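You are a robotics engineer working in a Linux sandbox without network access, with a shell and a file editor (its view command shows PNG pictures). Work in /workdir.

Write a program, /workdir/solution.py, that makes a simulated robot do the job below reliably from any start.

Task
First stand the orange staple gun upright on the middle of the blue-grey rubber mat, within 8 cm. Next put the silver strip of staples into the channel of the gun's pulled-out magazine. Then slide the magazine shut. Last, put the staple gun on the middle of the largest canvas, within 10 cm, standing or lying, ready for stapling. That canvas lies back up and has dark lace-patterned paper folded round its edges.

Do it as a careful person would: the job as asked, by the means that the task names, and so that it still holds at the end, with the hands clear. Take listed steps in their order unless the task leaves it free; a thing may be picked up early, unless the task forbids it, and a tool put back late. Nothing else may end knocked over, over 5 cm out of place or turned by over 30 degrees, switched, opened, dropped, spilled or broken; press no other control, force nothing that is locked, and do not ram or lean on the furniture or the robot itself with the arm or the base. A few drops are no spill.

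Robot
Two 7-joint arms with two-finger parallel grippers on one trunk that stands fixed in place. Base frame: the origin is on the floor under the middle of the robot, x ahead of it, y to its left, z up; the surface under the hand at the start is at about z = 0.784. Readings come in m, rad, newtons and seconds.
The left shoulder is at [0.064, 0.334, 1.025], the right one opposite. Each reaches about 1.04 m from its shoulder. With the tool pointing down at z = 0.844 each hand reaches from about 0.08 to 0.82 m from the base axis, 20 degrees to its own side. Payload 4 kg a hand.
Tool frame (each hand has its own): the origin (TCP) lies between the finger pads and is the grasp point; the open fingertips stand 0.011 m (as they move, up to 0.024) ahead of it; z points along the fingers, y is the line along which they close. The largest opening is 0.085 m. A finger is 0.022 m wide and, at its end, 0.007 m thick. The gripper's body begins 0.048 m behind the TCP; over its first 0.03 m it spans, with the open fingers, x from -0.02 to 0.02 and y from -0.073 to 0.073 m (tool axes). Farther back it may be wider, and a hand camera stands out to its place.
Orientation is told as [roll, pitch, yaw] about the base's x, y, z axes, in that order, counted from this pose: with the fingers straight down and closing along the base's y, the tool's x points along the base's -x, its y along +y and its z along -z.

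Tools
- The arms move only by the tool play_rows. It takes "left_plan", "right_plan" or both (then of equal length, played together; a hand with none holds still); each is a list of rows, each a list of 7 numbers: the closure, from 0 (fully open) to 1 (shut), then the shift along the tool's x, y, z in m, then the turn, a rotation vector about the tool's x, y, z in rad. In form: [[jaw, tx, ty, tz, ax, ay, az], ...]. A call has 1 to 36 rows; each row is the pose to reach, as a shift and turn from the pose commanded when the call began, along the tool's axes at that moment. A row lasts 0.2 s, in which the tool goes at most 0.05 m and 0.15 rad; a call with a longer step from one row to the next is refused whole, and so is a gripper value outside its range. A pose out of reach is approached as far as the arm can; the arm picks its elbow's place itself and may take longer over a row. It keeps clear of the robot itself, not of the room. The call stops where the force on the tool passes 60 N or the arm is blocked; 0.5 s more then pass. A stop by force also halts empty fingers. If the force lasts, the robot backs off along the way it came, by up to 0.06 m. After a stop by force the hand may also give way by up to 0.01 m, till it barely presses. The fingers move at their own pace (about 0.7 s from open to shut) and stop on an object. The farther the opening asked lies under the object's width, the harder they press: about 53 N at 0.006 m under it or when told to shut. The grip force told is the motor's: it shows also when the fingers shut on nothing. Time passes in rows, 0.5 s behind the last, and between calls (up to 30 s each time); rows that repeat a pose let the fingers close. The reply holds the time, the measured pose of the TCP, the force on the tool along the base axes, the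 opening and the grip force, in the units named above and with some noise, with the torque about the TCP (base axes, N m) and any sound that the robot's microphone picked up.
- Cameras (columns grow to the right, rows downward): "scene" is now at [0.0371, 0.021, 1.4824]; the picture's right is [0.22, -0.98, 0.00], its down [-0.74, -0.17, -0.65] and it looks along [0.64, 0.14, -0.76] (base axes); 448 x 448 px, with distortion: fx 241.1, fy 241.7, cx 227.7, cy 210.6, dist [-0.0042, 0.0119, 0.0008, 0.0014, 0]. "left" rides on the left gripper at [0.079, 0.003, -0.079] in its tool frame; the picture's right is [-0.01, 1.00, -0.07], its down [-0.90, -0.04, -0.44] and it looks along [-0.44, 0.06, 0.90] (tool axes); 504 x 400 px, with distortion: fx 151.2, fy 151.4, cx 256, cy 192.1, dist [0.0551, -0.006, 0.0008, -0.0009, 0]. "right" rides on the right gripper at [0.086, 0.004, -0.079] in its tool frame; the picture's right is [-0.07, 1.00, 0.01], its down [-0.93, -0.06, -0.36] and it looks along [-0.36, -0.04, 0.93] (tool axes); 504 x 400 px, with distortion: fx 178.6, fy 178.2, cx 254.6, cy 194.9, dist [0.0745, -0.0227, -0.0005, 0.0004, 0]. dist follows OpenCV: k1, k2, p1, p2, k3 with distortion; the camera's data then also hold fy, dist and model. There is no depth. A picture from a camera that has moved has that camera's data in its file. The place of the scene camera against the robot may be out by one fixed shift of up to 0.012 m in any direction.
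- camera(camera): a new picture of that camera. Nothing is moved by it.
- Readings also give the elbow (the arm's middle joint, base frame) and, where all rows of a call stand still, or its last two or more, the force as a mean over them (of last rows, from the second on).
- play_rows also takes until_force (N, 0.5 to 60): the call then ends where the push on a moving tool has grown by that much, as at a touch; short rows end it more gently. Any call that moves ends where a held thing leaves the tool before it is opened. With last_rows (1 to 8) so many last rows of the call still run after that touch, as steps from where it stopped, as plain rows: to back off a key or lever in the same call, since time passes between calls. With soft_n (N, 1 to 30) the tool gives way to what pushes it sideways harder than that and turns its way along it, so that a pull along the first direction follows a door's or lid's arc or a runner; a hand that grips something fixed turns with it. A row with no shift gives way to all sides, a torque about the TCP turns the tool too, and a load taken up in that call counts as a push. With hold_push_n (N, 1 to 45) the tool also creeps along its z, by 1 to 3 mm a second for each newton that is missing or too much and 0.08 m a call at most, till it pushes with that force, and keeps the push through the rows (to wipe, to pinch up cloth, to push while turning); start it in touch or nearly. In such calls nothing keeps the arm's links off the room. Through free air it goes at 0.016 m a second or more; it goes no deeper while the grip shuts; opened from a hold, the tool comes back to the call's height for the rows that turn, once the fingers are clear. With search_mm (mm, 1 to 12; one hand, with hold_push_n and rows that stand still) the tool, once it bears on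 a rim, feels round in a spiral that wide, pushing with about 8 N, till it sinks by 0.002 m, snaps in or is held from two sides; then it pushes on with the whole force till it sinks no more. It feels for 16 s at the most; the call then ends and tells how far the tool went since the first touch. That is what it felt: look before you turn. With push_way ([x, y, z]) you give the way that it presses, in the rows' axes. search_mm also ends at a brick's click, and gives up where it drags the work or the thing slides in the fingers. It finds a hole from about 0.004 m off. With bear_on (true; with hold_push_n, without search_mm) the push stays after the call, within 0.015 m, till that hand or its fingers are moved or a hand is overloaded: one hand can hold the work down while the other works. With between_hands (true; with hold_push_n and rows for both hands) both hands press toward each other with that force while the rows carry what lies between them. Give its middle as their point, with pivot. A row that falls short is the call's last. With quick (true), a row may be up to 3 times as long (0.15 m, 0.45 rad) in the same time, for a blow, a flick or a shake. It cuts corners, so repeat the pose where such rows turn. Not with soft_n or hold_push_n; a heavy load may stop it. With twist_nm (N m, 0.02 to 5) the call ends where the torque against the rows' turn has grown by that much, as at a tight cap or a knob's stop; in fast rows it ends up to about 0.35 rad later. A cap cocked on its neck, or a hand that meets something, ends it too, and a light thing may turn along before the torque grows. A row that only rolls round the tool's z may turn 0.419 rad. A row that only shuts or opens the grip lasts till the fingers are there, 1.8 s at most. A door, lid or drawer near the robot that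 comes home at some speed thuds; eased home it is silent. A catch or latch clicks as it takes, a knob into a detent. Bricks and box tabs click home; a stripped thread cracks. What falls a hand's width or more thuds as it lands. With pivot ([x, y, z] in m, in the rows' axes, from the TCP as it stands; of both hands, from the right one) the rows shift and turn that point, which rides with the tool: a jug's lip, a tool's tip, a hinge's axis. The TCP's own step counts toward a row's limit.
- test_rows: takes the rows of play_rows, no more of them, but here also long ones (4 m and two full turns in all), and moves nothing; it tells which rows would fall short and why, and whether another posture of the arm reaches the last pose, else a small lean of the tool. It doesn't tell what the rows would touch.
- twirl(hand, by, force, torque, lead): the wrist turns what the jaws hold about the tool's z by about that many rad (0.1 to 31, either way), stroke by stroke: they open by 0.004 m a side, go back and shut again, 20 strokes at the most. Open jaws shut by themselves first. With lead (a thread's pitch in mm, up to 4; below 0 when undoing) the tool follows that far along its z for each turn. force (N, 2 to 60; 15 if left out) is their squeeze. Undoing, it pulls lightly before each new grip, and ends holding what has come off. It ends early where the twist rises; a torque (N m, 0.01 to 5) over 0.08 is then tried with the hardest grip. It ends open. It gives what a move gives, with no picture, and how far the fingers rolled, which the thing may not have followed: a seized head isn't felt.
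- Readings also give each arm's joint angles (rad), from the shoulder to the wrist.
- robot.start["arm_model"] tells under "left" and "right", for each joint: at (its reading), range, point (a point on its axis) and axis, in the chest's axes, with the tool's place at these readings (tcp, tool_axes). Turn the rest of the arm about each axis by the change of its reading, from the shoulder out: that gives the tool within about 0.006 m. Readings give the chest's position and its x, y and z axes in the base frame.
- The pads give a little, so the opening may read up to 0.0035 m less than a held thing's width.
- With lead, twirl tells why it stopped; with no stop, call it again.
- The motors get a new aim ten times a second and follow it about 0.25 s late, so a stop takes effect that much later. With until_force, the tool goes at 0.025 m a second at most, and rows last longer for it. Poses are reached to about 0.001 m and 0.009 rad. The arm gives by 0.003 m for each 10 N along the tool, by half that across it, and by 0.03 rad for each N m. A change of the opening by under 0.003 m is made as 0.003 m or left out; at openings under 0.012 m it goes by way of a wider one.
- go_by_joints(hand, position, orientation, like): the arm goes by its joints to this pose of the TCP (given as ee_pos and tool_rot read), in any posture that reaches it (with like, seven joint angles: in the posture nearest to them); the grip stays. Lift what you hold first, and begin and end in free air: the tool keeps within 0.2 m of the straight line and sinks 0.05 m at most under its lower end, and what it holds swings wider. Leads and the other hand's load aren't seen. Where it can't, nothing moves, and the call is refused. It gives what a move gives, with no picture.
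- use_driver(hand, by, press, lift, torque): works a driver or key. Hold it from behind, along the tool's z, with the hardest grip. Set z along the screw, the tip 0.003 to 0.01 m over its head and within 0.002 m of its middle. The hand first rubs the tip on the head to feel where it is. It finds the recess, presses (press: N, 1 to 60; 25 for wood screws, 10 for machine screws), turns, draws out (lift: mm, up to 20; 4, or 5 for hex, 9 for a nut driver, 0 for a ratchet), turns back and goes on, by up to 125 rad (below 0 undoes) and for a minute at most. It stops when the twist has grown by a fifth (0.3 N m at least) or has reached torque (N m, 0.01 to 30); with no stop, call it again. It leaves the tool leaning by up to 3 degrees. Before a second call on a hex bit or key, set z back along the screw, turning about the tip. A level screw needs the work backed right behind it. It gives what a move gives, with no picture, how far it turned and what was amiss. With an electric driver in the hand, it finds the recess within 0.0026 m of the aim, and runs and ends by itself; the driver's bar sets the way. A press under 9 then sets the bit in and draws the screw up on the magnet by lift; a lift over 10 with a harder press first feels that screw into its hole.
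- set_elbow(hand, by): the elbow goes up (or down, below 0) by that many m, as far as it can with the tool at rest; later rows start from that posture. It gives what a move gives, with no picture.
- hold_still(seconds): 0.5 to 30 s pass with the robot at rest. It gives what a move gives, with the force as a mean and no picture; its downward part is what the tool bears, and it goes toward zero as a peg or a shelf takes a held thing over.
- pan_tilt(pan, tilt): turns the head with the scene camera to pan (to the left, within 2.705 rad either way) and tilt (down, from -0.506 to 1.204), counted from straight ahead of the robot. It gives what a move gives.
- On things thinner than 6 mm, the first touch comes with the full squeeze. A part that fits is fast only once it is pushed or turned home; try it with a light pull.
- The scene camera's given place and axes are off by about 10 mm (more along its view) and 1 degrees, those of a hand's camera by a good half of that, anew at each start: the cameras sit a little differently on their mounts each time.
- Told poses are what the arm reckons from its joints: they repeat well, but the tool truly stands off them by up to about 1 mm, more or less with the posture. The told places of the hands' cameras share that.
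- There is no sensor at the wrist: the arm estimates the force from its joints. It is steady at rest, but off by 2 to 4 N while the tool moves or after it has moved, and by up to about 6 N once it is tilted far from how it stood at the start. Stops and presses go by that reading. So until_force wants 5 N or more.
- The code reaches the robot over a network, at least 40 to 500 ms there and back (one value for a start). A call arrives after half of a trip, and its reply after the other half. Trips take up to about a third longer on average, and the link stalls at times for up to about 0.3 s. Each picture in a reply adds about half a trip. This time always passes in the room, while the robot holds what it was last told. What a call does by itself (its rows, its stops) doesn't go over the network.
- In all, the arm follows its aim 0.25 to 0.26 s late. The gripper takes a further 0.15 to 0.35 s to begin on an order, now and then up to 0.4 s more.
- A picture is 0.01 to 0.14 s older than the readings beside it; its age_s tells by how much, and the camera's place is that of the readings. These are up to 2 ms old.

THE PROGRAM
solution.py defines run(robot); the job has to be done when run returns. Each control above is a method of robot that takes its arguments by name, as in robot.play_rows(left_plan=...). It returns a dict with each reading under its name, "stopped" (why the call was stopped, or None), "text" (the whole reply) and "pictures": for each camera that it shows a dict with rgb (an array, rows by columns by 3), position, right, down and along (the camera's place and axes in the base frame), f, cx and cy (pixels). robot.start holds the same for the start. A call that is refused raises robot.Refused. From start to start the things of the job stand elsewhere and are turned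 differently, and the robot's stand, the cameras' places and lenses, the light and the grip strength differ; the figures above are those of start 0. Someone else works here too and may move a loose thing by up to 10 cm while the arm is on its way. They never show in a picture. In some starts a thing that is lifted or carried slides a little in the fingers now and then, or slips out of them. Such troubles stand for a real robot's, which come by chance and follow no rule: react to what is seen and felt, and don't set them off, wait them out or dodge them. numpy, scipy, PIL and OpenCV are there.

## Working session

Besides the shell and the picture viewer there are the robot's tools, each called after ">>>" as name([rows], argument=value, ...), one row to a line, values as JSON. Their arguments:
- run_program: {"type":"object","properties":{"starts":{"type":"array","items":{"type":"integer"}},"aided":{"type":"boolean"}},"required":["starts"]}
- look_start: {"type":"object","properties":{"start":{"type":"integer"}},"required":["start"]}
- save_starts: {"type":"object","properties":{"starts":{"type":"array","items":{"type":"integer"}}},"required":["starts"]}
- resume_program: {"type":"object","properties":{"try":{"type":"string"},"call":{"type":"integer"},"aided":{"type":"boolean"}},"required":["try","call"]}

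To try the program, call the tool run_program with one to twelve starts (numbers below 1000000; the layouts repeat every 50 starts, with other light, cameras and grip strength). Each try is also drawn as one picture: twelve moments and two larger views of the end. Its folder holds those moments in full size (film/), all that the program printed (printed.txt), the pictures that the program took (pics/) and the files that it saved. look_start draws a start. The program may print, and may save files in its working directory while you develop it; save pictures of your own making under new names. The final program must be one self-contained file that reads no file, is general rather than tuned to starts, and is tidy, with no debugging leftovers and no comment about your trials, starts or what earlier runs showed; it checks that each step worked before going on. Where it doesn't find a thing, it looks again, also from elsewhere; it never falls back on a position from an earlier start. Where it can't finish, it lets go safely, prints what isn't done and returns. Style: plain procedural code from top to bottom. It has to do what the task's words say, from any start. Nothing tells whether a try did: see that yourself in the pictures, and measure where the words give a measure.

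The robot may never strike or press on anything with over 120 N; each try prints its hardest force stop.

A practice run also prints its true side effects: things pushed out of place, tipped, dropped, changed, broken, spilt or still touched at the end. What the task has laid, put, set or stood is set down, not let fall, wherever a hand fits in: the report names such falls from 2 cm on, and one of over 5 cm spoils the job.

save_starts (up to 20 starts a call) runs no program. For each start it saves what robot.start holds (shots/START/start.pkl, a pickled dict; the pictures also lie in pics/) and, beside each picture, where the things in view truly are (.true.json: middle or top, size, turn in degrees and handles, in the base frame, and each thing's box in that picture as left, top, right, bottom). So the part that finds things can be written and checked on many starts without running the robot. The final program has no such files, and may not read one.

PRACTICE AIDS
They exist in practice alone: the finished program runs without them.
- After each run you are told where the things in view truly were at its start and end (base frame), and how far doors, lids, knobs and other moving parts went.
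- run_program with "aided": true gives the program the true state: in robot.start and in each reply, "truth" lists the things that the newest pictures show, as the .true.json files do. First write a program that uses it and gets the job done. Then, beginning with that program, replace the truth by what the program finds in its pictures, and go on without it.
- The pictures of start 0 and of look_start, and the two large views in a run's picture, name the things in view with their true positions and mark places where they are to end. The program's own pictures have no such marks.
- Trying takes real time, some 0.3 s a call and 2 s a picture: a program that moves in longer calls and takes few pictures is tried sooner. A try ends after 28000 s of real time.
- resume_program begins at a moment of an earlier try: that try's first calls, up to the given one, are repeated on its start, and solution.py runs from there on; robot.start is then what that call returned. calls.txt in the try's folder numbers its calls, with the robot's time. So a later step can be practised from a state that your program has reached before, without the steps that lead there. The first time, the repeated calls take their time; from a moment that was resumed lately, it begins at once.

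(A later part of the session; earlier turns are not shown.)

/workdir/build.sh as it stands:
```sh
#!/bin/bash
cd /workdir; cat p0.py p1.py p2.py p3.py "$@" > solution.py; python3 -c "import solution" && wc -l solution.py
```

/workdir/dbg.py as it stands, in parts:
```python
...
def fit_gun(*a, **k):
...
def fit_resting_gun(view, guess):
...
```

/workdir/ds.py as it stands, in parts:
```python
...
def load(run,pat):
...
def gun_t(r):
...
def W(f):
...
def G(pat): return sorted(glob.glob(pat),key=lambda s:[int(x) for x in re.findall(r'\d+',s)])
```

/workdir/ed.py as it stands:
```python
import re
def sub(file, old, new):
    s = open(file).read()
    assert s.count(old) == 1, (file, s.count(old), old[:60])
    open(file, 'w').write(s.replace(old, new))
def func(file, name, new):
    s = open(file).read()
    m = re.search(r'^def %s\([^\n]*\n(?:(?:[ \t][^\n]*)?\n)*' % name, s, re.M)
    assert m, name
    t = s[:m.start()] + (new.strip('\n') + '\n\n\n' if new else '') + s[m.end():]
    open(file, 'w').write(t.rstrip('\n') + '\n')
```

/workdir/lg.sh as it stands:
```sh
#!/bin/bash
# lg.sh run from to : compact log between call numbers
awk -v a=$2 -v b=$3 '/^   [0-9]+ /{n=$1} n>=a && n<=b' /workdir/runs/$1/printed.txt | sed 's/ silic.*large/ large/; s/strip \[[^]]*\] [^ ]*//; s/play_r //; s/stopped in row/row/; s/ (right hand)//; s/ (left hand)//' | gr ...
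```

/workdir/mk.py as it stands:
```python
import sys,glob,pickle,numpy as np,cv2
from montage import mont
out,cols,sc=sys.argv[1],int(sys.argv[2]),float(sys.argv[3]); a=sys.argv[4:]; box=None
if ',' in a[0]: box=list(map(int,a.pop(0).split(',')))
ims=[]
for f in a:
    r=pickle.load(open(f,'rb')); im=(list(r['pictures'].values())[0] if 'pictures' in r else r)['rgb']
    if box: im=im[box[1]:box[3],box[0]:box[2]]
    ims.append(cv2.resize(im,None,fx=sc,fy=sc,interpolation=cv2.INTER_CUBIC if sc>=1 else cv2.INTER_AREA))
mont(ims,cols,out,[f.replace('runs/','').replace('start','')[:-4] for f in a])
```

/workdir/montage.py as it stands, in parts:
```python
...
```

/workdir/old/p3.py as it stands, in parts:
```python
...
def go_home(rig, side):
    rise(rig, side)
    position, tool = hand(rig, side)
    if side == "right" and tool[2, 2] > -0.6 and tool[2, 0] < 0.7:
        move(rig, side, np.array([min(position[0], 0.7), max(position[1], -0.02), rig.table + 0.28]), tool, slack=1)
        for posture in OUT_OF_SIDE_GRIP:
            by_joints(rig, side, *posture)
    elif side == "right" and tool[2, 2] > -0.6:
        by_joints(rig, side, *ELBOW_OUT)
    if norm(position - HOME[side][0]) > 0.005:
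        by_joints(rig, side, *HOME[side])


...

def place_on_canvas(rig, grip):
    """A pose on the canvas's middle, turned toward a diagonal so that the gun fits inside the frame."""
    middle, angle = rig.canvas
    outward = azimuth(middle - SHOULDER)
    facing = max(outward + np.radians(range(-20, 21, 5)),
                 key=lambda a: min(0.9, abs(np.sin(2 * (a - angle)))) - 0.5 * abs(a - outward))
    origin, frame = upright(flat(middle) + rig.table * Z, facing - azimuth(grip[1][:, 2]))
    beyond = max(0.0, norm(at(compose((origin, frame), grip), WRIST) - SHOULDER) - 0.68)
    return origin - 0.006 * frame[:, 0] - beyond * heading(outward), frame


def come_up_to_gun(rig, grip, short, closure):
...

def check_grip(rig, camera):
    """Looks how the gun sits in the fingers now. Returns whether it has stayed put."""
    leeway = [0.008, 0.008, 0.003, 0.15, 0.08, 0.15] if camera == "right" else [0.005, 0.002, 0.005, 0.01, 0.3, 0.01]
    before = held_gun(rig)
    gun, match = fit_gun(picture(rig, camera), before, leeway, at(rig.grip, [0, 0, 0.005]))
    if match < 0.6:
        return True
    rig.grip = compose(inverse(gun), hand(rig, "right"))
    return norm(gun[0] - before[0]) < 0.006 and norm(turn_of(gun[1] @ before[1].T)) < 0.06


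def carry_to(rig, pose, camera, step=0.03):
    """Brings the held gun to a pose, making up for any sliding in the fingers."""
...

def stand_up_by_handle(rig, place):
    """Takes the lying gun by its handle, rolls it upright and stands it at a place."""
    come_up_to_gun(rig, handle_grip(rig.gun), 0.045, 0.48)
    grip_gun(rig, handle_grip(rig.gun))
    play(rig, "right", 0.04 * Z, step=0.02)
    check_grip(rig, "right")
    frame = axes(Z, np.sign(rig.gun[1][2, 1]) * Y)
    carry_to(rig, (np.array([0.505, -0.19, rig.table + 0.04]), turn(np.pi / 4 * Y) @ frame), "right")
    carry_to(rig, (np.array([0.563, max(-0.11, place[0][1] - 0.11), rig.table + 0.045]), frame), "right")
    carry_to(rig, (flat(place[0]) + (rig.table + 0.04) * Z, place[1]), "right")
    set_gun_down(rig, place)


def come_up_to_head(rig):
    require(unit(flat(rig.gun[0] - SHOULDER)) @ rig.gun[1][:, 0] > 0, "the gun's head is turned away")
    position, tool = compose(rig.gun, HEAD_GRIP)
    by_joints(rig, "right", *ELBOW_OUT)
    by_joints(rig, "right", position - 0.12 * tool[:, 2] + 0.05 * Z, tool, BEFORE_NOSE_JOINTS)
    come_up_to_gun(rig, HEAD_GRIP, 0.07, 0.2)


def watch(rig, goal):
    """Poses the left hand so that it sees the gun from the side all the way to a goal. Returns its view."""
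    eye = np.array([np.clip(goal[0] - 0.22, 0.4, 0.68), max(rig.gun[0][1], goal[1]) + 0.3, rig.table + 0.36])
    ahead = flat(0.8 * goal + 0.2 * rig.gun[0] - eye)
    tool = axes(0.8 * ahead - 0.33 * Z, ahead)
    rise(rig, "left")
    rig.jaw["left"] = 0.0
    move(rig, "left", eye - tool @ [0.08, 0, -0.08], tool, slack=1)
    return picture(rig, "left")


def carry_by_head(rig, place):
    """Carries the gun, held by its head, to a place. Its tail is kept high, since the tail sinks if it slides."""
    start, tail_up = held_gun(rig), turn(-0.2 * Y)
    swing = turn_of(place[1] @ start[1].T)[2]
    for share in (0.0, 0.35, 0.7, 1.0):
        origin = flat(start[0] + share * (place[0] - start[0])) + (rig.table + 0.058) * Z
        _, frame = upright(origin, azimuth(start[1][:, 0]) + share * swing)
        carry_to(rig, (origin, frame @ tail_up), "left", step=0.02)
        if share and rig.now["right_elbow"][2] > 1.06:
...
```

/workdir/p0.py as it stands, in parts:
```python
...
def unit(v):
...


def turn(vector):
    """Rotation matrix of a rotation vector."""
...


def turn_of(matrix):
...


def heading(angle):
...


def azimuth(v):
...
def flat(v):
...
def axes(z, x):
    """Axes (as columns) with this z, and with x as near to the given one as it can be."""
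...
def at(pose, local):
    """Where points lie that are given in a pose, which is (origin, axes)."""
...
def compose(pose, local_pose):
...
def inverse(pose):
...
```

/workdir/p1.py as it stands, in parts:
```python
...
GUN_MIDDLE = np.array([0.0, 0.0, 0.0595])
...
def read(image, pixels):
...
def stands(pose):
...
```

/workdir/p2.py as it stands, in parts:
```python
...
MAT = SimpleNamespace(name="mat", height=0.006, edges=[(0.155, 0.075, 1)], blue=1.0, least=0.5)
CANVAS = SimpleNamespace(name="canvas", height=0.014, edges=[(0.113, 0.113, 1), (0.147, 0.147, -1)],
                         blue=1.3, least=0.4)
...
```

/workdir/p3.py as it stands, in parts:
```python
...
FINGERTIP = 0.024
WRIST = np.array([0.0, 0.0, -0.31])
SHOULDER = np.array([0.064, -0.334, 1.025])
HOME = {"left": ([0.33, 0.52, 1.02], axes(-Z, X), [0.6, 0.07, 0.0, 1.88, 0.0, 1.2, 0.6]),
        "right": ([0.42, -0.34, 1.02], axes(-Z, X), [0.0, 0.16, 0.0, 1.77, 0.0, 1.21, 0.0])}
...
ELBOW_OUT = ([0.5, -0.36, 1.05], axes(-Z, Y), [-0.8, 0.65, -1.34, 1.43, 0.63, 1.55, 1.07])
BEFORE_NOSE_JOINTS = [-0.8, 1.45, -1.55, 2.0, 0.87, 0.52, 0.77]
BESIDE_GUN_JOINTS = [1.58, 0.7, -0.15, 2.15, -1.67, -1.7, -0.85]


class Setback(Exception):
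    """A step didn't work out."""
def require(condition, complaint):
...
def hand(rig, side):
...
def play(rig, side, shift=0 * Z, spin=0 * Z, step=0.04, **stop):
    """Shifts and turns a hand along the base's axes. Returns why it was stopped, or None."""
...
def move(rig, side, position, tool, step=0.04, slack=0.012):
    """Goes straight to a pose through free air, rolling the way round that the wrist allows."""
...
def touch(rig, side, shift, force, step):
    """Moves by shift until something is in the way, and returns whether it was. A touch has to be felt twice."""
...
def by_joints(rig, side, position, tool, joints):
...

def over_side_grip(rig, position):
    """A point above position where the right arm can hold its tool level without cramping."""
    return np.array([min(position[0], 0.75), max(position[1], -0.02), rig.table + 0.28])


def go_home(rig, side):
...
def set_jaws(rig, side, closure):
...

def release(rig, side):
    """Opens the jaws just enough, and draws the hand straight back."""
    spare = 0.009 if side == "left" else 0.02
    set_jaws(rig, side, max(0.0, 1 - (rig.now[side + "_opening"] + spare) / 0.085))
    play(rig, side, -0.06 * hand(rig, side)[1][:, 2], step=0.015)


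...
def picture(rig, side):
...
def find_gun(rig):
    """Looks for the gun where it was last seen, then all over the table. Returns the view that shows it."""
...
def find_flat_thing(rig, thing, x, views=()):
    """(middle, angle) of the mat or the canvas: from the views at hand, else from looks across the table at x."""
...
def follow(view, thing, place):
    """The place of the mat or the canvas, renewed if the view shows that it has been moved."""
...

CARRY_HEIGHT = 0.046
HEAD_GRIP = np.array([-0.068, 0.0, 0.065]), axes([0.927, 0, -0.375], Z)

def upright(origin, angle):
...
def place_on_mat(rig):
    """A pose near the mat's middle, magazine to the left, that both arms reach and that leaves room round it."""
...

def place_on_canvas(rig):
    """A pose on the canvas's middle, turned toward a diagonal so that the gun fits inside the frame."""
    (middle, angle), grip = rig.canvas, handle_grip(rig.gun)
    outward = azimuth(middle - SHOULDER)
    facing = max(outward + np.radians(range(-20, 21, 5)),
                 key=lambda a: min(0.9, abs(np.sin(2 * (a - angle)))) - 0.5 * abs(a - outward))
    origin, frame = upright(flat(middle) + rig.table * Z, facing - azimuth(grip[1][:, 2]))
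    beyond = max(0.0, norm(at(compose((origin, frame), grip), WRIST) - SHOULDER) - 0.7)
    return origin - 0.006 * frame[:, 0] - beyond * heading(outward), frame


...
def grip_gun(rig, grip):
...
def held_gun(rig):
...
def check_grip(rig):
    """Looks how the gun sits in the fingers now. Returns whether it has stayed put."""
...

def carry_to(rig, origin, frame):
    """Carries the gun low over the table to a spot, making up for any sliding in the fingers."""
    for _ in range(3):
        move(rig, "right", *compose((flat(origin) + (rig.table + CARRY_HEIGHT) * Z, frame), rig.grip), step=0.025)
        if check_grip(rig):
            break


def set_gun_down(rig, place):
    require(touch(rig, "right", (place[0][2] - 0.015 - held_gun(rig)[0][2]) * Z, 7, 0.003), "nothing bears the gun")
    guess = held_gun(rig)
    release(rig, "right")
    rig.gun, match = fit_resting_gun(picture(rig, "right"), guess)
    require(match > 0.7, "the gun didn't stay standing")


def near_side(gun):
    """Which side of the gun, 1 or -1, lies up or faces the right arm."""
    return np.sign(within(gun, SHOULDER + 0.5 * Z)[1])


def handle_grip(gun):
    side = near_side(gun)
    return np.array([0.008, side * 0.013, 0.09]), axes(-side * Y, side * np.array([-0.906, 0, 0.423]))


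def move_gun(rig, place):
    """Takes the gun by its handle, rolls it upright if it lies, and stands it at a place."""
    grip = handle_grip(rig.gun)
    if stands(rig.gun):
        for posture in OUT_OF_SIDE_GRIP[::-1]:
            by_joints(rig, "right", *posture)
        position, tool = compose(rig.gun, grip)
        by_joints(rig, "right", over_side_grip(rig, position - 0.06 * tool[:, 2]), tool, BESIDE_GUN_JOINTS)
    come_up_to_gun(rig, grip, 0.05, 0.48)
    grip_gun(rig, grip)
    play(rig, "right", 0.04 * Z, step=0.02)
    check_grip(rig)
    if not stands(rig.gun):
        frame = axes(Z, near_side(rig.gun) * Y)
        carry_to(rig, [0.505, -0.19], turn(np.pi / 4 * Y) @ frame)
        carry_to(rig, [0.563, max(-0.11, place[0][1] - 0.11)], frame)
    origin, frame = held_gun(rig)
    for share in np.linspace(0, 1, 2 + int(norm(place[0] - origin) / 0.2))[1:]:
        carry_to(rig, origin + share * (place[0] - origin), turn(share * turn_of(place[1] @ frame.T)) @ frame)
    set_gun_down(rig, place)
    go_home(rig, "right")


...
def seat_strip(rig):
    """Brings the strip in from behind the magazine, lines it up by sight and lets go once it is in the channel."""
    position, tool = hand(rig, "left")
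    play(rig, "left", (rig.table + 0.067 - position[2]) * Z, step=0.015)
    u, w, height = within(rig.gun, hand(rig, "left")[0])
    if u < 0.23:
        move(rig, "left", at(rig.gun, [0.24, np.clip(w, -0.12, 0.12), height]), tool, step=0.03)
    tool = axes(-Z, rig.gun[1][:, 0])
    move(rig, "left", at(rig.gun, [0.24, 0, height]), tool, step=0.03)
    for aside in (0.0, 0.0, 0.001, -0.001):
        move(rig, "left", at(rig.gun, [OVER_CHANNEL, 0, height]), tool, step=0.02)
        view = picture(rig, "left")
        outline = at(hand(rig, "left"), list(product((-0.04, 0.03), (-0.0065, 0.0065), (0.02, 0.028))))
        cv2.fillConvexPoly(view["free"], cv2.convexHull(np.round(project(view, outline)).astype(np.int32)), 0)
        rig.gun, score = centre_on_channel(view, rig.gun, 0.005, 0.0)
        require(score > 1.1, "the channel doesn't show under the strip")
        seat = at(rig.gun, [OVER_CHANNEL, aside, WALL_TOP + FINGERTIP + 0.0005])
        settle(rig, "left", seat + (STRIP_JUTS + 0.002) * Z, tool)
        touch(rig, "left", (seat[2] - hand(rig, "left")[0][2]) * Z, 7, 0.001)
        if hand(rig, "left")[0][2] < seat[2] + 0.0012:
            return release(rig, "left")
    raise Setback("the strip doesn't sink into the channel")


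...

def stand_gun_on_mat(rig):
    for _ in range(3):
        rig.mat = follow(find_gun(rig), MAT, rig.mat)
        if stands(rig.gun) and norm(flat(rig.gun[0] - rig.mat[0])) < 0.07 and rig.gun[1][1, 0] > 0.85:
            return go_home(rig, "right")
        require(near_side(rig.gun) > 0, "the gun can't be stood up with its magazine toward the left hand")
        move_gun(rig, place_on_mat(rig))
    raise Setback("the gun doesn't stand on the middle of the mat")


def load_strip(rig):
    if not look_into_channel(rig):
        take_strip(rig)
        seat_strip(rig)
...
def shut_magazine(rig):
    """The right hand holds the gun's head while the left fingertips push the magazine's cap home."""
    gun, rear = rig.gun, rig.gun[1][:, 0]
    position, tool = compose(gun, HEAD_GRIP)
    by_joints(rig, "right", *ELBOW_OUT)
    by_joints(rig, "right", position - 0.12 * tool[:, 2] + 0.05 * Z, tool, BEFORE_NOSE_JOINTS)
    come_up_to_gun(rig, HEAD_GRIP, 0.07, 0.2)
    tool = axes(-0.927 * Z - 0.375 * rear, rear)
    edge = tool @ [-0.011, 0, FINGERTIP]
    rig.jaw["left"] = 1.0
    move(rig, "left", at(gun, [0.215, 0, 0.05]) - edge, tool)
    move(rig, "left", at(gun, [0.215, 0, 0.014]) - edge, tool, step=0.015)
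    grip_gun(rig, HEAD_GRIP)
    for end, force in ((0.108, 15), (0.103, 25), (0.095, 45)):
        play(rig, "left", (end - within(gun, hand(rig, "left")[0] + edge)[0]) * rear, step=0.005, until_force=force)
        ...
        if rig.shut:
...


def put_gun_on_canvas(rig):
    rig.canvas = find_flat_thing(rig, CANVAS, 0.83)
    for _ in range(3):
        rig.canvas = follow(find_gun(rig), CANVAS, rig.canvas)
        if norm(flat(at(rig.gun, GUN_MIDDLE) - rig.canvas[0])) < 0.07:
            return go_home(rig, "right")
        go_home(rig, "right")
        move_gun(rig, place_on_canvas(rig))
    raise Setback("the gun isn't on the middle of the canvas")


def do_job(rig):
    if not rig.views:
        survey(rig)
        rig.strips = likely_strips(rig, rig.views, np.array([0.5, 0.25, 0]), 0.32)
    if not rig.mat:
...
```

```bash
cd /workdir && grep -n "shut_magazine None" runs/017_start14/printed.txt; ./lg.sh 017_start14 168 205 200 | grep -v -E "^> (fo|find_fl)"; grep "search_gun" runs/017_start14/printed.txt | sed -n '4,24p' | cut -c1-100
```

```text
184:> do_job/shut_magazine None 0.2s
   168 R t285 [0.332, -0.0331, 0.8792] F[4.5, -1.4, -0.3] o0.0444/0 q[ 1.62  1.2  -0.08  2.2  -1.71 -1.62 -1.4 ] el1.18   
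   170 pic right TRUE ([ 0.393  -0.041   0.7905] rpy[ 0.   0.  87.1])  large [0.903, -0.057, 0.793] 84.0/0
> come_up_to_gun/fit_resting_gun (([ 0.3929 -0.0414  0.7911] rpy[-0.3 -0.3 87.6]) 0.9215) 0.0s
   171 R t289 [0.3807, -0.0332, 0.8808] F[4.1, -1.0, -1.3] o0.0444/0 q[ 1.53  1.19 -0.    2.21 -1.58 -1.58 -1.4 ] el1.18 10  
   172 R t291 [0.38, -0.0333, 0.8813] F[3.5, -1.9, -1.1] o0.0260/23 q[ 1.53  1.18 -0.    2.21 -1.58 -1.58 -1.39] el1.18   
   173 R t292 [0.3797, -0.0335, 0.9205] F[4.4, -3.6, -4.8] o0.0260/23 q[ 1.53  1.06 -0.    2.26 -1.58 -1.58 -1.32] el1.23   
   175 pic right TRUE ([ 0.392  -0.041   0.8295] rpy[ 0.   0.  87.1])  large [0.903, -0.057, 0.793] 84.0/0
> fit check_grip (([ 0.3916 -0.0412  0.83  ] rpy[-0.3 -0.3 88.2]) 0.9156) guess ([ 0.3926 -0.0418  0.8305] rpy[-0.2 -0.2 87.4])
   176 R t295 [0.5485, -0.0422, 0.9208] F[4.9, -3.5, -5.5] o0.0269/23 q[ 1.15  1.08  0.27  2.28 -0.85 -1.52 -1.44] el1.22   
   178 pic right TRUE ([ 0.56   -0.0488  0.8214] rpy[ 0.5 14.5 99.6])  large [0.903, -0.057, 0.793] 84.0/0
> fit check_grip (([ 0.5595 -0.0485  0.8228] rpy[ 2.8 13.4 98. ]) 0.9053) guess ([ 0.5614 -0.0482  0.8304] rpy[-0.1 -0.  98.4])
   179 R t298 [0.5482, -0.0647, 0.9268] F[3.3, 0.3, -7.7] o0.0269/22 q[ 1.07  1.13  0.24  2.33 -0.83 -1.67 -1.74] el1.20   
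   181 pic right TRUE ([ 0.5621 -0.0477  0.8286] rpy[-2.9  1.2 99.8])  large [0.903, -0.057, 0.793] 84.0/0
> fit check_grip (([ 0.5612 -0.048   0.8289] rpy[-1.1  0.7 99.1]) 0.9220) guess ([ 0.5614 -0.0474  0.8301] rpy[-0.4 -0.3 98.2])
   182 R t301 [0.7235, -0.0751, 0.9274] F[3.3, -1.6, -6.2] o0.0269/23 q[ 0.74  1.12  0.46  1.98 -0.24 -1.43 -1.76] el1.20   
   184 pic right TRUE ([ 0.7333 -0.0542  0.8295] rpy[ -2.3   0.  109.2])  large [0.903, -0.057, 0.793] 84.0/0
> fit check_grip (([ 0.7333 -0.0558  0.8302] rpy[ -1.8   0.5 108.1]) 0.9354) guess ([ 0.7317 -0.056   0.8294] rpy[ -0.2  -0.  108.2])
   185 R t304 [0.8975, -0.08, 0.9276] F[4.8, -1.6, -5.4] o0.0269/23 q[ 0.46  1.24  0.52  1.35  0.19 -1.09 -1.98] el1.16   
   187 pic right TRUE ([ 0.8987 -0.0585  0.8285] rpy[ -0.   -0.6 119.4])  large [0.903, -0.057, 0.793] 84.0/0
> fit check_grip (([ 0.9002 -0.0611  0.8285] rpy[ -0.8   0.6 119.2]) 0.9361) guess ([ 0.9003 -0.0604  0.8292] rpy[  0.1  -0.1 118.5])
   188 R t310 [0.8982, -0.0794, 0.885] F[3.8, -2.2, -2.0] o0.0269/23 q[ 0.45  1.33  0.51  1.3   0.14 -1.12 -1.95] el1.12 7 row 18: the force on the tool changed by as mu 
   189 R t311 [0.8975, -0.0792, 0.8849] F[3.7, -1.8, -2.9] o0.0269/23 q[ 0.45  1.33  0.5   1.31  0.15 -1.12 -1.94] el1.12 7 row 5: the force on the tool changed by as muc 
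   190 R t313 [0.8976, -0.0797, 0.8833] F[3.3, -1.8, -5.5] o0.0464/0 q[ 0.45  1.33  0.5   1.31  0.15 -1.12 -1.95] el1.12   
   191 R t314 [0.8447, -0.1066, 0.884] F[4.1, -0.2, -4.7] o0.0456/0 q[ 0.46  1.27  0.5   1.54  0.16 -1.3  -1.92] el1.15   
   193 pic right TRUE ([ 0.845  -0.0893  0.7925] rpy[  0.6   1.1 118.6])  large [0.896, -0.057, 0.793] 86.0/0
> set_gun_down/fit_resting_gun (([ 0.8663 -0.0831  0.7933] rpy[ -1.1   1.6 102.1]) 0.7534) 0.0s
   194 R t317 [0.8439, -0.1076, 0.9915] F[3.5, 0.3, -6.6] o0.0461/0 q[ 0.48  1.04  0.55  1.62  0.28 -1.17 -1.99] el1.23   
   195 R t318 [0.7492, -0.0213, 1.0668] F[3.2, -3.0, -5.9] o0.0464/0 q[ 0.76  0.8   0.56  1.87  0.13 -1.08 -1.85] el1.32   
   196 go_by_ R t321 [0.7, -0.1998, 1.0992] F[5.0, -3.8, -5.6] o0.0464/0 q[ 0.38  0.55  0.01  2.15 -0.4  -1.16 -0.98] el1.38   
   197 go_by_ R t326 [0.6503, -0.3403, 1.079] F[2.9, 1.8, -2.9] o0.0461/0 q[-0.09  0.22 -0.07  1.81 -0.01  0.33 -0.59] el1.44   
   198 go_by_ R t330 [0.4199, -0.3401, 1.0186] F[2.2, 1.2, -3.5] o0.0464/0 q[-0.06  0.16 -0.02  1.78 -0.    1.2   0.03] el1.44   
   199 R t332 [0.6483, -0.263, 1.0141] F[0.6, 0.0, -4.4] o0.0796/0 q[-0.37  0.64 -0.33  1.28 -0.44  1.14  1.5 ] el1.36   
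   201 pic right TRUE ([ 0.6967 -0.3205  0.9799] rpy[  76.    32.2 -132.6])  large [0.896, -0.058, 0.793] 86.0/0
> find_gun/search_gun (([ 0.6637 -0.3771  0.8004] rpy[  90.2    0.6 -176.4]) 0.0963) 0.4s
   202 R t338 [0.7057, 0.0291, 1.0122] F[0.6, -0.7, -6.0] o0.0804/0 q[ 0.92  1.11  1.02  0.43 -0.33  1.51 -1.11] el1.21   
   204 pic right TRUE ([ 0.6383 -0.0031  0.9768] rpy[ 75.2  29.5 123.7])  large [0.896, -0.058, 0.793] 86.0/0
> find_gun/search_gun (([0.9186 0.2214 0.7892] rpy[ 0.  -0.1 51.9]) 0.1565) 0.4s
   205 R t341 [0.6693, -0.0806, 1.0146] F[2.3, 2.3, -3.9] o0.0804/0 q[ 1.    0.61  0.81  1.47 -0.32  0.66 -0.22] el1.37   
> find_gun/search_gun (([ 0.3955 -0.0416  0.7897] rpy[-0.4 -0.4 87.5]) 0.9068) 0.3s
> find_gun/search_gun (([ 0.6637 -0.3771  0.8004] rpy[  90.2    0.6 -176.4]) 0.0963) 0.4s
> find_gun/search_gun (([0.9186 0.2214 0.7892] rpy[ 0.  -0.1 51.9]) 0.1565) 0.4s
> find_gun/search_gun (([ 0.6005 -0.0385  0.8036] rpy[90.6 -0.5 48.2]) 0.0902) 0.3s
> find_gun/search_gun (([ 0.3277 -0.441   0.8005] rpy[-90.3  -0.1 118. ]) 0.0565) 0.3s
> find_gun/search_gun (([0.3244 0.0152 0.7978] rpy[ -90.5    0.7 -146.2]) 0.4828) 0.3s
> find_gun/search_gun (([0.3198 0.0157 0.8003] rpy[ -89.6    0.3 -147.2]) 0.4876) 0.3s
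> find_gun/search_gun (([ 0.3428 -0.0516  0.79  ] rpy[-0.  -0.1 11.3]) 0.4713) 0.3s
> find_gun/search_gun (([0.31  0.026 0.802] rpy[ -90.1    0.2 -146.7]) 0.4824) 0.3s
> find_gun/search_gun (([ 0.3468 -0.0514  0.789 ] rpy[-0.   0.1 15.7]) 0.5036) 0.3s
> find_gun/search_gun (([ 0.3428 -0.0452  0.7898] rpy[-0.  -0.1 13.8]) 0.4864) 0.3s
> find_gun/search_gun (([ 0.3951 -0.104   0.7998] rpy[ 89.8  -0.5 -28.3]) 0.0982) 0.3s
> find_gun/search_gun (([ 0.3424 -0.0955  0.8013] rpy[ -89.2    0.2 -171.2]) 0.0965) 0.3s
> find_gun/search_gun (([ 0.6201 -0.3705  0.7991] rpy[ 90.5  -0.7 177.1]) 0.1088) 0.3s
> find_gun/search_gun (([0.9227 0.2282 0.7892] rpy[-0.   0.  52.2]) 0.1599) 0.4s
> find_gun/search_gun (([ 0.5819 -0.0795  0.8012] rpy[91.4 -0.3 82.5]) 0.0987) 0.4s
> find_gun/search_gun (([ 0.3501 -0.4093  0.7994] rpy[-89.1  -0.  132.6]) 0.0773) 0.3s
> find_gun/search_gun (([ 0.3009 -0.224   0.8005] rpy[ 90.1  -0.  133.6]) 0.1186) 0.3s
> find_gun/search_gun (([ 0.3219 -0.233   0.8014] rpy[ 89.6   0.2 144.8]) 0.1203) 0.3s
> find_gun/search_gun (([ 0.3222 -0.235   0.8005] rpy[ 89.1   0.4 145.6]) 0.1204) 0.3s
> find_gun/search_gun (([ 0.2997 -0.2162  0.801 ] rpy[ 90.2  -0.2 136.1]) 0.1210) 0.3s
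```

```bash
cd /workdir && grep -E "pic right TRUE|Setback" runs/017_start14/printed.txt | tail -32 | cut -c1-90; ./lg.sh 017_start14 405 419 170 | grep -v "^> f"
```

```text
   306 pic right TRUE ([ 0.3265 -0.3253  0.7994] rpy[90.4  0.  44.2]) strip [12.238, -31.4
   311 pic right TRUE ([ 0.3252 -0.3256  0.838 ] rpy[90.   0.  44.6]) strip [12.238, -31.4
   314 pic right TRUE ([ 0.5053 -0.189   0.8305] rpy[45.8  0.  90. ]) strip [12.238, -31.4
   317 pic right TRUE ([ 0.556  -0.1119  0.8207] rpy[ 4.8 15.  97.1]) strip [12.238, -31.4
   320 pic right TRUE ([ 0.5644 -0.1101  0.8286] rpy[-2.3  1.1 91.1]) strip [12.238, -31.4
   323 pic right TRUE ([ 0.7306 -0.0845  0.8306] rpy[ -2.3   1.1 105.7]) strip [12.238, -3
   326 pic right TRUE ([ 0.8973 -0.0609  0.8295] rpy[ -1.1   0.6 119.4]) strip [12.238, -3
   332 pic right TRUE ([ 0.839  -0.083   0.7865] rpy[  0.    0.  114.8]) strip [12.238, -3
   340 pic right TRUE ([ 0.6914 -0.3041  0.9659] rpy[  69.7   34.1 -133.5]) strip [12.238,
   343 pic right TRUE ([0.6462 0.0015 0.9653] rpy[ 69.5  31.6 122.9]) strip [12.238, -31.4
   346 pic right TRUE ([ 0.6397 -0.1334  0.9645] rpy[ 69.   30.  157.6]) strip [12.238, -3
   349 pic right TRUE ([ 0.3466 -0.4245  1.0152] rpy[  74.    15.1 -130. ]) strip [12.238,
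   352 pic right TRUE ([ 0.3038 -0.1802  0.9785] rpy[ 69.1  23.  124.4]) strip [12.238, -3
   355 pic right TRUE ([ 0.37   -0.3061  1.0323] rpy[ 75.6   6.3 161.2]) strip [12.238, -3
   358 pic right TRUE ([ 0.3469 -0.0726  1.0122] rpy[  73.1   13.3 -128.8]) strip [12.238,
   361 pic right TRUE ([0.3027 0.1685 0.9802] rpy[ 70.1  21.6 125.4]) strip [12.238, -31.4
   364 pic right TRUE ([0.3706 0.0429 1.0307] rpy[ 75.1   3.4 162.5]) strip [12.238, -31.4
   367 pic right TRUE ([ 0.6296 -0.2182  0.9579] rpy[  66.1   23.5 -128.4]) strip [12.238,
   370 pic right TRUE ([0.5993 0.0741 0.9502] rpy[ 63.2  16.2 131.6]) strip [12.238, -31.4
   373 pic right TRUE ([ 0.5941 -0.0511  0.9504] rpy[ 62.5  13.9 168.7]) strip [12.238, -3
Setback while putting the gun on the canvas: the staple gun can't be found
   377 pic right TRUE ([ 0.4829 -0.256   0.8018] rpy[ 91.7  -0.6 126.1]) strip [12.238, -3
   380 pic right TRUE ([ 0.4829 -0.256   0.8018] rpy[ 91.7  -0.6 126.1]) strip [12.238, -3
   383 pic right TRUE ([ 0.4829 -0.256   0.8018] rpy[ 91.7  -0.6 126.1]) strip [12.238, -3
   387 pic right TRUE ([ 0.4829 -0.256   0.8018] rpy[ 91.7  -0.6 126.1]) strip [12.238, -3
   392 pic right TRUE ([ 0.4817 -0.2556  0.8418] rpy[ 91.7  -0.6 125.6]) strip [12.238, -3
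   395 pic right TRUE ([ 0.505  -0.19    0.8308] rpy[46.2  0.  90. ]) strip [12.238, -31.4
   398 pic right TRUE ([ 0.5652 -0.108   0.8305] rpy[-1.1  0.  89.4]) strip [12.238, -31.4
   401 pic right TRUE ([ 0.7287 -0.0874  0.8295] rpy[ -0.6   0.6 103.3]) strip [12.238, -3
   404 pic right TRUE ([ 0.8937 -0.0638  0.8315] rpy[  0.6   0.6 117.3]) strip [12.238, -3
   410 pic right TRUE ([ 0.894  -0.062   0.7865] rpy[  0.    0.  117.3]) strip [12.238, -3
   418 pic right TRUE ([ 0.894  -0.062   0.7865] rpy[  0.    0.  117.3]) strip [12.238, -3
   405 R t642 [0.8736, -0.0647, 0.8763] F[3.8, 0.0, -2.0] o0.0264/23 q[ 0.67  1.45  0.85  1.39 -0.07 -1.18 -1.95] el1.07 7 row 18: the force on the tool changed by as mu 
   406 R t643 [0.8735, -0.0647, 0.8762] F[3.2, -0.3, -1.8] o0.0264/23 q[ 0.67  1.45  0.85  1.39 -0.06 -1.18 -1.94] el1.07 7 row 4: the force on the tool changed by as muc
   407 R t644 [0.8736, -0.0647, 0.8764] F[3.1, -0.7, -0.7] o0.0473/0 q[ 0.67  1.45  0.85  1.39 -0.06 -1.18 -1.94] el1.07   
   408 R t646 [0.8196, -0.0921, 0.8753] F[4.2, -0.8, -0.3] o0.0467/0 q[ 0.7   1.42  0.84  1.62 -0.06 -1.36 -1.94] el1.08   
   410 pic right TRUE ([ 0.894  -0.062   0.7865] rpy[  0.    0.  117.3])  large [0.893, -0.059, 0.793] 87.0/0
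> set_gun_down/fit_resting_gun (([ 0.8943 -0.0628  0.7864] rpy[ -0.8  -0.3 118.3]) 0.9324) 0.0s
   411 R t649 [0.8195, -0.0922, 0.9943] F[4.8, -1.4, -1.5] o0.0467/0 q[ 0.75  1.18  0.95  1.71  0.13 -1.27 -2.02] el1.18   
   412 R t650 [0.7497, -0.021, 1.0642] F[5.1, -2.5, -0.9] o0.0467/0 q[ 1.    0.99  1.01  1.88  0.12 -1.14 -1.97] el1.25   
   413 go_by_ R t654 [0.6997, -0.2001, 1.1002] F[4.6, -1.1, -1.1] o0.0467/0 q[ 0.38  0.55  0.01  2.15 -0.4  -1.16 -0.97] el1.38   
   414 go_by_ R t659 [0.6497, -0.3401, 1.08] F[4.0, -1.7, 0.2] o0.0467/0 q[-0.09  0.21 -0.07  1.82 -0.02  0.32 -0.57] el1.44   
   415 go_by_ R t662 [0.4201, -0.34, 1.0208] F[3.1, 0.6, 3.1] o0.0467/0 q[-0.03  0.16 -0.    1.77  0.    1.21  0.03] el1.44   
   416 R t665 [0.6773, -0.2452, 1.015] F[1.2, 1.9, 0.6] o0.0848/0 q[-0.33  0.7  -0.36  1.17 -0.39  1.15  1.43] el1.35   
   418 pic right TRUE ([ 0.894  -0.062   0.7865] rpy[  0.    0.  117.3])  large [0.893, -0.059, 0.793] 87.0/0
> put_gun_on_canvas/follow ([ 0.89   -0.06    0.7983] 1.5359) 0.7s
   419 go_by_ R t672 [0.4202, -0.3399, 1.02] F[2.5, 1.6, 1.8] o0.0848/0 q[-0.03  0.16 -0.    1.77  0.    1.21  0.03] el1.44   
END t 671.9 calls 419
                                                                                                                                                                          
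```

```bash
cd /workdir && python3 mk.py v/a.png 3 0.9 runs/017_start14/s170_*.pkl runs/017_start14/s175_*.pkl runs/017_start14/s187_*.pkl runs/017_start14/s193_*.pkl runs/017_start14/s201_*.pkl runs/017_start14/s410_*.pkl && python3 - <<'EOF'
exec(open('/workdir/ds.py').read())
for f in G('runs/017_start14/s*check_grip.pkl')+G('runs/017_start14/s*set_gun_down.pkl'):
    v=W(f); g=gun_t(v['r']); gr=compose(inverse(g),(v['tcp'],v['tool'])); print(f[-22:],gr[0],gr[1][:,0],gr[1][:,2],v['r']['right_opening'])
EOF
```

```text
14/s060_check_grip.pkl [0.007  0.0169 0.0909] [-0.9094 -0.0315  0.4147] [ 0.0135 -0.9988 -0.0462] 0.0264
14/s063_check_grip.pkl [0.0074 0.0172 0.0917] [-0.9085 -0.0432  0.4157] [ 0.0251 -0.9985 -0.049 ] 0.0264
14/s066_check_grip.pkl [0.0078 0.0171 0.0907] [-0.9083 -0.0378  0.4165] [ 0.0206 -0.9987 -0.0458] 0.0264
14/s069_check_grip.pkl [0.0077 0.0167 0.091 ] [-0.9088 -0.0418  0.4151] [ 0.0222 -0.9984 -0.0521] 0.0264
14/s175_check_grip.pkl [0.0069 0.0127 0.091 ] [-0.9073 -0.0029  0.4205] [ 0.0054 -1.      0.0047] 0.026
14/s178_check_grip.pkl [-0.0164  0.0111  0.0986] [-0.9822  0.0321  0.1849] [-0.0322 -0.9995  0.0025] 0.0269
14/s181_check_grip.pkl [-0.0163  0.0116  0.0987] [-0.9825  0.0355  0.1829] [-0.0348 -0.9994  0.0071] 0.0269
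14/s184_check_grip.pkl [-0.016   0.0117  0.0993] [-0.9812  0.0397  0.1886] [-0.04   -0.9992  0.0023] 0.0269
14/s187_check_grip.pkl [-0.0171  0.0117  0.0994] [-0.9813  0.0371  0.1889] [-0.036  -0.9993  0.0094] 0.0269
14/s311_check_grip.pkl [0.0073 0.0176 0.0906] [-0.904  -0.002   0.4275] [ 0.0129 -0.9997  0.0226] 0.0264
14/s314_check_grip.pkl [0.0077 0.0175 0.0897] [-0.9029 -0.0032  0.4299] [ 0.0137 -0.9997  0.0214] 0.0264
14/s317_check_grip.pkl [-0.0146  0.0174  0.0983] [-0.9746  0.1428  0.1725] [-0.1314 -0.9884  0.0757] 0.0275
14/s320_check_grip.pkl [-0.0147  0.0178  0.0974] [-0.9748  0.1439  0.1704] [-0.1332 -0.9884  0.0729] 0.0275
14/s323_check_grip.pkl [-0.015   0.0176  0.0979] [-0.9743  0.1469  0.1705] [-0.1359 -0.9879  0.0747] 0.0275
14/s326_check_grip.pkl [-0.015   0.0175  0.0978] [-0.9753  0.1385  0.1721] [-0.1271 -0.989   0.0754] 0.0275
14/s392_check_grip.pkl [0.0066 0.0188 0.0898] [-0.9026  0.025   0.4297] [-0.0119 -0.9994  0.0333] 0.0264
14/s395_check_grip.pkl [0.0075 0.0191 0.09  ] [-0.9025  0.0221  0.4302] [-0.0104 -0.9995  0.0295] 0.0264
14/s398_check_grip.pkl [0.007  0.0195 0.0898] [-0.9004  0.02    0.4346] [-0.0104 -0.9996  0.0243] 0.0264
14/s401_check_grip.pkl [0.0074 0.0193 0.0906] [-0.9015  0.0177  0.4324] [-0.0094 -0.9997  0.0215] 0.0264
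14/s404_check_grip.pkl [0.0073 0.02   0.0898] [-0.9021  0.0185  0.4312] [-0.0075 -0.9996  0.0271] 0.0264
/s075_set_gun_down.pkl [0.0072 0.0521 0.0927] [-0.9047 -0.0409  0.4241] [ 0.0206 -0.9984 -0.0523] 0.0467
/s193_set_gun_down.pkl [-0.0173  0.0096  0.0901] [-0.9875  0.0293  0.1551] [-0.0269 -0.9995  0.0175] 0.0456
/s332_set_gun_down.pkl [-0.0175  0.0151  0.0911] [-0.9818  0.0631  0.179 ] [-0.0473 -0.9947  0.0916] 0.0479
/s410_set_gun_down.pkl [0.0074 0.0798 0.0886] [-0.9003  0.0143  0.435 ] [-0.0066 -0.9998  0.0191] 0.0467
```

View /workdir/v/a.png

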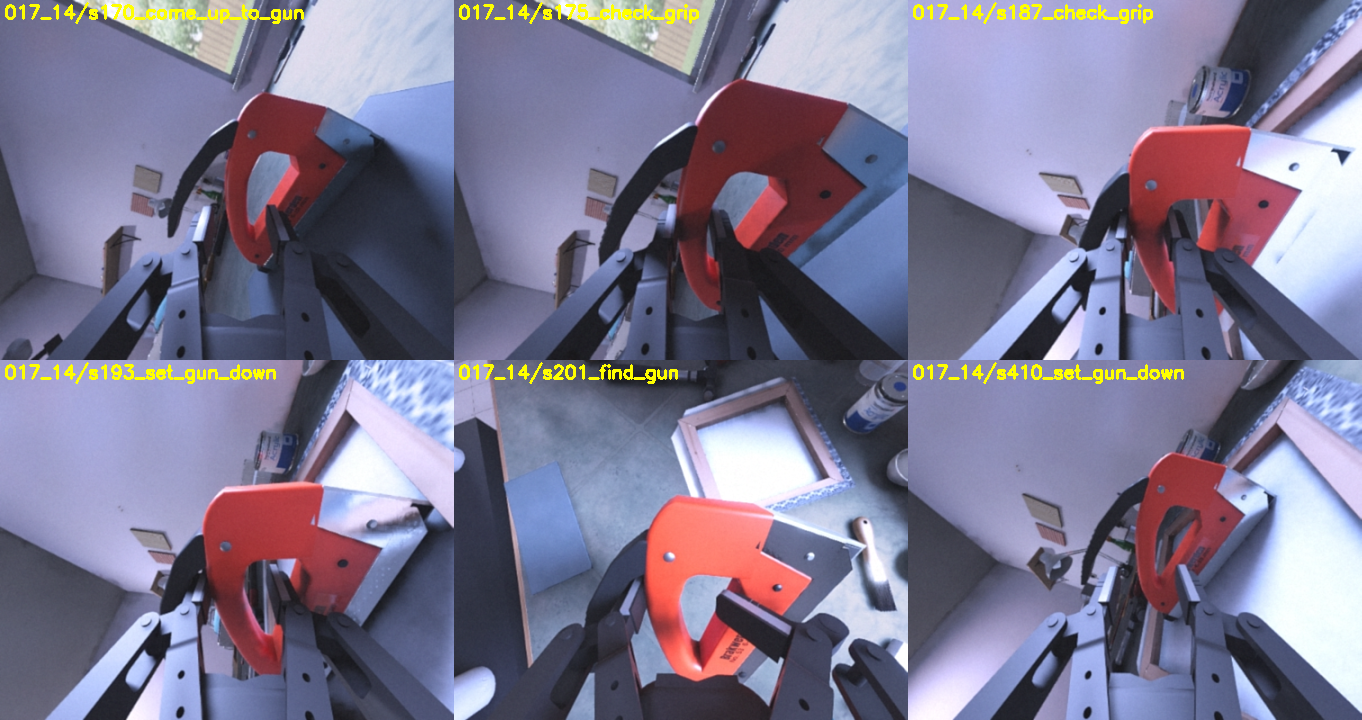

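```bash
cd /workdir && python3 - <<'EOF'
from ed import *
sub('p3.py', '''BESIDE_GUN_JOINTS = [1.58, 0.7, -0.15, 2.15, -1.67, -1.7, -0.85]
''', '')
sub('p3.py', '''CARRY_HEIGHT = 0.046
''', '')
func('p3.py', 'over_side_grip', '')
sub('p3.py', 'over_side_grip(rig, position)', 'np.array([min(position[0], 0.7), max(position[1], -0.02), rig.table + 0.28])')
func('p3.py', 'release', '''
def open_by(rig, side, spare):
    set_jaws(rig, side, max(0.0, 1 - (rig.now[side + "_opening"] + spare) / 0.085))


def release(rig, side, spare):
    """Opens the jaws by so much, and draws the hand straight back."""
    open_by(rig, side, spare)
    play(rig, side, -0.06 * hand(rig, side)[1][:, 2], step=0.015)
''')
sub('p3.py', '''        release(rig, side)
''', '''        release(rig, side, 0.009 if side == "left" else max(0.0, 0.046 - rig.now["right_opening"]))
''')
sub('p3.py', 'return release(rig, "left")', 'return release(rig, "left", 0.009)')
sub('p3.py', '''    release(rig, "right")
    require(rig.shut''', '''    release(rig, "right", 0.03)
    require(rig.shut''')
func('p3.py', 'place_on_canvas', '''
def place_on_canvas(rig, grip):
    """A pose on the canvas's middle, turned toward a diagonal so that the gun fits inside the frame."""
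    middle, angle = rig.canvas
    outward = azimuth(middle - SHOULDER)
    facing = max(outward + np.radians(range(-20, 21, 5)),
                 key=lambda a: min(0.9, abs(np.sin(2 * (a - angle)))) - 0.5 * abs(a - outward))
    origin, frame = upright(flat(middle) + rig.table * Z, facing - azimuth(grip[1][:, 2]))
    too_far = max(0.0, norm(flat(at((origin, frame), grip[0]) - SHOULDER)) - LOADED_REACH)
    return origin - too_far * heading(outward), frame
''')
sub('p3.py', 'WRIST = np.array([0.0, 0.0, -0.31])\n', 'LOADED_REACH = 0.92\n')
func('p3.py', 'come_up_to_gun', '''
def come_up_to_gun(rig, grip, short):
    """Brings the right hand just short of a grip, and makes sure that the gun is still there."""
    for _ in range(3):
        position, tool = compose(rig.gun, grip)
        move(rig, "right", position - short * tool[:, 2], tool, step=min(short, 0.04))
        rig.gun, match = fit_resting_gun(picture(rig, "right"), rig.gun)
        require(match > 0.75, "the gun is no longer where it was seen")
        if norm(at(rig.gun, grip[0]) - position) < 0.004:
            break
''')
func('p3.py', 'check_grip', '''
def check_grip(rig, camera):
    """Looks how the gun sits in the fingers now. Returns whether it has stayed put."""
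    leeway = [0.008, 0.008, 0.003, 0.15, 0.08, 0.15] if camera == "right" else [0.005, 0.002, 0.005, 0.01, 0.3, 0.01]
    view = picture(rig, camera)
    before = held_gun(rig)
    gun, match = fit_gun(view, before, leeway, at(rig.grip, [0, 0, 0.005]))
    if match < 0.6:
        return True
    rig.grip = compose(inverse(gun), hand(rig, "right"))
    return norm(gun[0] - before[0]) < 0.007 and norm(turn_of(gun[1] @ before[1].T)) < 0.07
''')
func('p3.py', 'carry_to', '''
def carry_to(rig, spot, height, frame, camera):
    """Brings the held gun to a height over a spot. Returns whether it has stayed put in the fingers."""
    move(rig, "right", *compose((flat(spot) + (rig.table + height) * Z, frame), rig.grip), step=0.025)
    return check_grip(rig, camera)
''')
func('p3.py', 'set_gun_down', '''
def lower_gun(rig, place):
    require(touch(rig, "right", (place[0][2] - 0.015 - held_gun(rig)[0][2]) * Z, 7, 0.003), "nothing bears the gun")
    rig.gun = held_gun(rig)


def leave_gun(rig, spare):
    release(rig, "right", spare)
    rig.gun, match = fit_resting_gun(picture(rig, "right"), rig.gun)
    require(match > 0.7, "the gun didn't stay standing")
    for side in HOME:
        go_home(rig, side)
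''')
func('p3.py', 'near_side', '')
func('p3.py', 'handle_grip', '''
def handle_grip(gun):
    """The grip on the handle from whichever side lies up."""
    side = np.sign(gun[1][2, 1])
    return np.array([0.008, side * 0.013, 0.09]), axes(-side * Y, side * np.array([-0.906, 0, 0.423]))
''')
func('p3.py', 'move_gun', '''
def stand_up_by_handle(rig, place):
    """Takes the lying gun by its handle, rolls it upright and stands it at a place."""
    grip, frame = handle_grip(rig.gun), axes(Z, np.sign(rig.gun[1][2, 1]) * Y)
    rig.jaw["right"] = 0.48
    come_up_to_gun(rig, grip, 0.045)
    grip_gun(rig, grip)
    play(rig, "right", 0.04 * Z, step=0.02)
    check_grip(rig, "right")
    for stage in (((0.505, -0.19), 0.04, turn(np.pi / 4 * Y) @ frame),
                  ((0.563, max(-0.11, place[0][1] - 0.11)), 0.045, frame), (place[0], 0.045, place[1])):
        for _ in range(3):
            if carry_to(rig, *stage, "right"):
                break
    lower_gun(rig, place)
    # Fingers that have slid along the handle would catch under the lever as they open, so they slide back first.
    open_by(rig, "right", 0.006)
    come_up_to_gun(rig, grip, 0.005)
    leave_gun(rig, 0.013)


def level_elbow(rig):
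    """Keeps the right elbow at shoulder height: clear of the table, and with the wrist bent."""
    lack = SHOULDER[2] - rig.now["right_elbow"][2]
    if abs(lack) > 0.04:
        rig.now = rig.robot.set_elbow(hand="right", by=lack)


def come_up_to_head(rig):
    require(unit(flat(rig.gun[0] - SHOULDER)) @ rig.gun[1][:, 0] > 0, "the gun's head is turned away")
    position, tool = compose(rig.gun, HEAD_GRIP)
    by_joints(rig, "right", *ELBOW_OUT)
    by_joints(rig, "right", position - 0.12 * tool[:, 2] + 0.05 * Z, tool, BEFORE_NOSE_JOINTS)
    rig.jaw["right"] = 0.2
    come_up_to_gun(rig, HEAD_GRIP, 0.07)


def watch(rig, goal):
    """Poses the left hand so that its camera sees the gun from the side all the way to a goal."""
    eye = np.array([np.clip(goal[0] - 0.22, 0.4, 0.68), max(rig.gun[0][1], goal[1]) + 0.3, rig.table + 0.36])
    tool = axes(unit(0.6 * goal + 0.4 * rig.gun[0] + 0.08 * Z - eye) + 0.08 * Z, Z)
    rig.jaw["left"] = 0.0
    move(rig, "left", eye - tool @ [0.08, 0, -0.08], tool, slack=1)


def carry_by_head(rig, place):
    """Takes the standing gun by its head and stands it at a place. Its tail, which sinks if it slides, is kept high."""
    watch(rig, place[0])
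    come_up_to_head(rig)
    grip_gun(rig, HEAD_GRIP)
    origin, frame = rig.gun
    swing = turn_of(place[1] @ frame.T)[2]
    for share, height, dip in ((0, 0.058, 0.185), (0.35, 0.058, 0.185), (0.7, 0.058, 0.185), (1, 0.058, 0.185),
                               (1, 0.03, None)):
        spot, level = upright(origin + share * (place[0] - origin), azimuth(frame[:, 0]) + share * swing)
        for _ in range(3):
            level_dip = np.arcsin(-rig.grip[1][2, 2])
            droop = (dip or max(level_dip, 0.05)) - level_dip
            clear = height + (0.08 * max(0.0, droop + 0.15) if dip else 0.1 * droop)
            stayed = carry_to(rig, spot, clear, level @ turn(droop * Y), "left")
            if dip:
                level_elbow(rig)
            if stayed:
                break
    lower_gun(rig, place)
    leave_gun(rig, 0.03)
''')
sub('p3.py', 'BEFORE_NOSE_JOINTS = [-0.8, 1.45, -1.55, 2.0, 0.87, 0.52, 0.77]', 'BEFORE_NOSE_JOINTS = [-0.8, 1.35, -1.45, 2.0, 1.0, 0.52, 0.6]')
func('p3.py', 'stand_gun_on_mat', '''
def stand_gun_on_mat(rig):
    for _ in range(3):
        rig.mat = follow(find_gun(rig), MAT, rig.mat)
        if not stands(rig.gun):
            require(rig.gun[1][2, 1] > 0, "the gun can't be stood up with its magazine toward the left hand")
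            stand_up_by_handle(rig, place_on_mat(rig))
        elif norm(flat(rig.gun[0] - rig.mat[0])) > 0.07 or rig.gun[1][1, 0] < 0.85:
            carry_by_head(rig, place_on_mat(rig))
        else:
            return go_home(rig, "right")
    raise Setback("the gun doesn't stand on the middle of the mat")
''')
sub('p3.py', '''    position, tool = compose(gun, HEAD_GRIP)
    by_joints(rig, "right", *ELBOW_OUT)
    by_joints(rig, "right", position - 0.12 * tool[:, 2] + 0.05 * Z, tool, BEFORE_NOSE_JOINTS)
    come_up_to_gun(rig, HEAD_GRIP, 0.07, 0.2)
''', '''    come_up_to_head(rig)
''')
func('p3.py', 'put_gun_on_canvas', '''
def put_gun_on_canvas(rig):
    rig.canvas = find_flat_thing(rig, CANVAS, 0.83)
    for _ in range(4):
        rig.canvas = follow(find_gun(rig), CANVAS, rig.canvas)
        if norm(flat(at(rig.gun, GUN_MIDDLE) - rig.canvas[0])) < 0.08:
            return go_home(rig, "right")
        if stands(rig.gun):
            carry_by_head(rig, place_on_canvas(rig, HEAD_GRIP))
        elif rig.gun[1][2, 1] > 0:
            stand_up_by_handle(rig, place_on_mat(rig))
        else:
            stand_up_by_handle(rig, place_on_canvas(rig, handle_grip(rig.gun)))
    raise Setback("the gun isn't on the middle of the canvas")
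''')
sub('dbg.py', 'set_gun_down', 'leave_gun')
EOF
cat > e2.py <<'EOF'

def do_job(rig):
    SPY.rig = rig; SPY.stack.append('x')
    import pickle
    r = pickle.load(open('/workdir/runs/017_start14/s187_check_grip.pkl', 'rb'))
    rig.error, rig.table = r['error'], r['table']
    rig.now = rig.robot.hold_still(seconds=0.5)
    rig.jaw['right'] = 1.0; rig.trail['right'] = [hand(rig, 'right')]
    grip = handle_grip((0, turn(X * 1.5)))
    rig.grip = grip
    check_grip(rig, 'right'); check_grip(rig, 'right')
    lower_gun(rig, (rig.table * Z, 0))
    open_by(rig, "right", 0.006)
    come_up_to_gun(rig, grip, 0.005)
    leave_gun(rig, 0.013)
EOF
python3 - <<'EOF'
import pickle
r=pickle.load(open('/workdir/runs/017_start14/s187_check_grip.pkl','rb'))
s=open('/workdir/e2.py').read().replace("r = pickle.load(open('/workdir/runs/017_start14/s187_check_grip.pkl', 'rb'))","r = dict(error={k: np.array(v) for k, v in %r.items()}, table=%r)"%({k:v.tolist() for k,v in r['error'].items()},float(r['table'])))
open('/workdir/e2.py','w').write(s)
EOF
./build.sh dbg.py e2.py
```

```text
1181 solution.py
```

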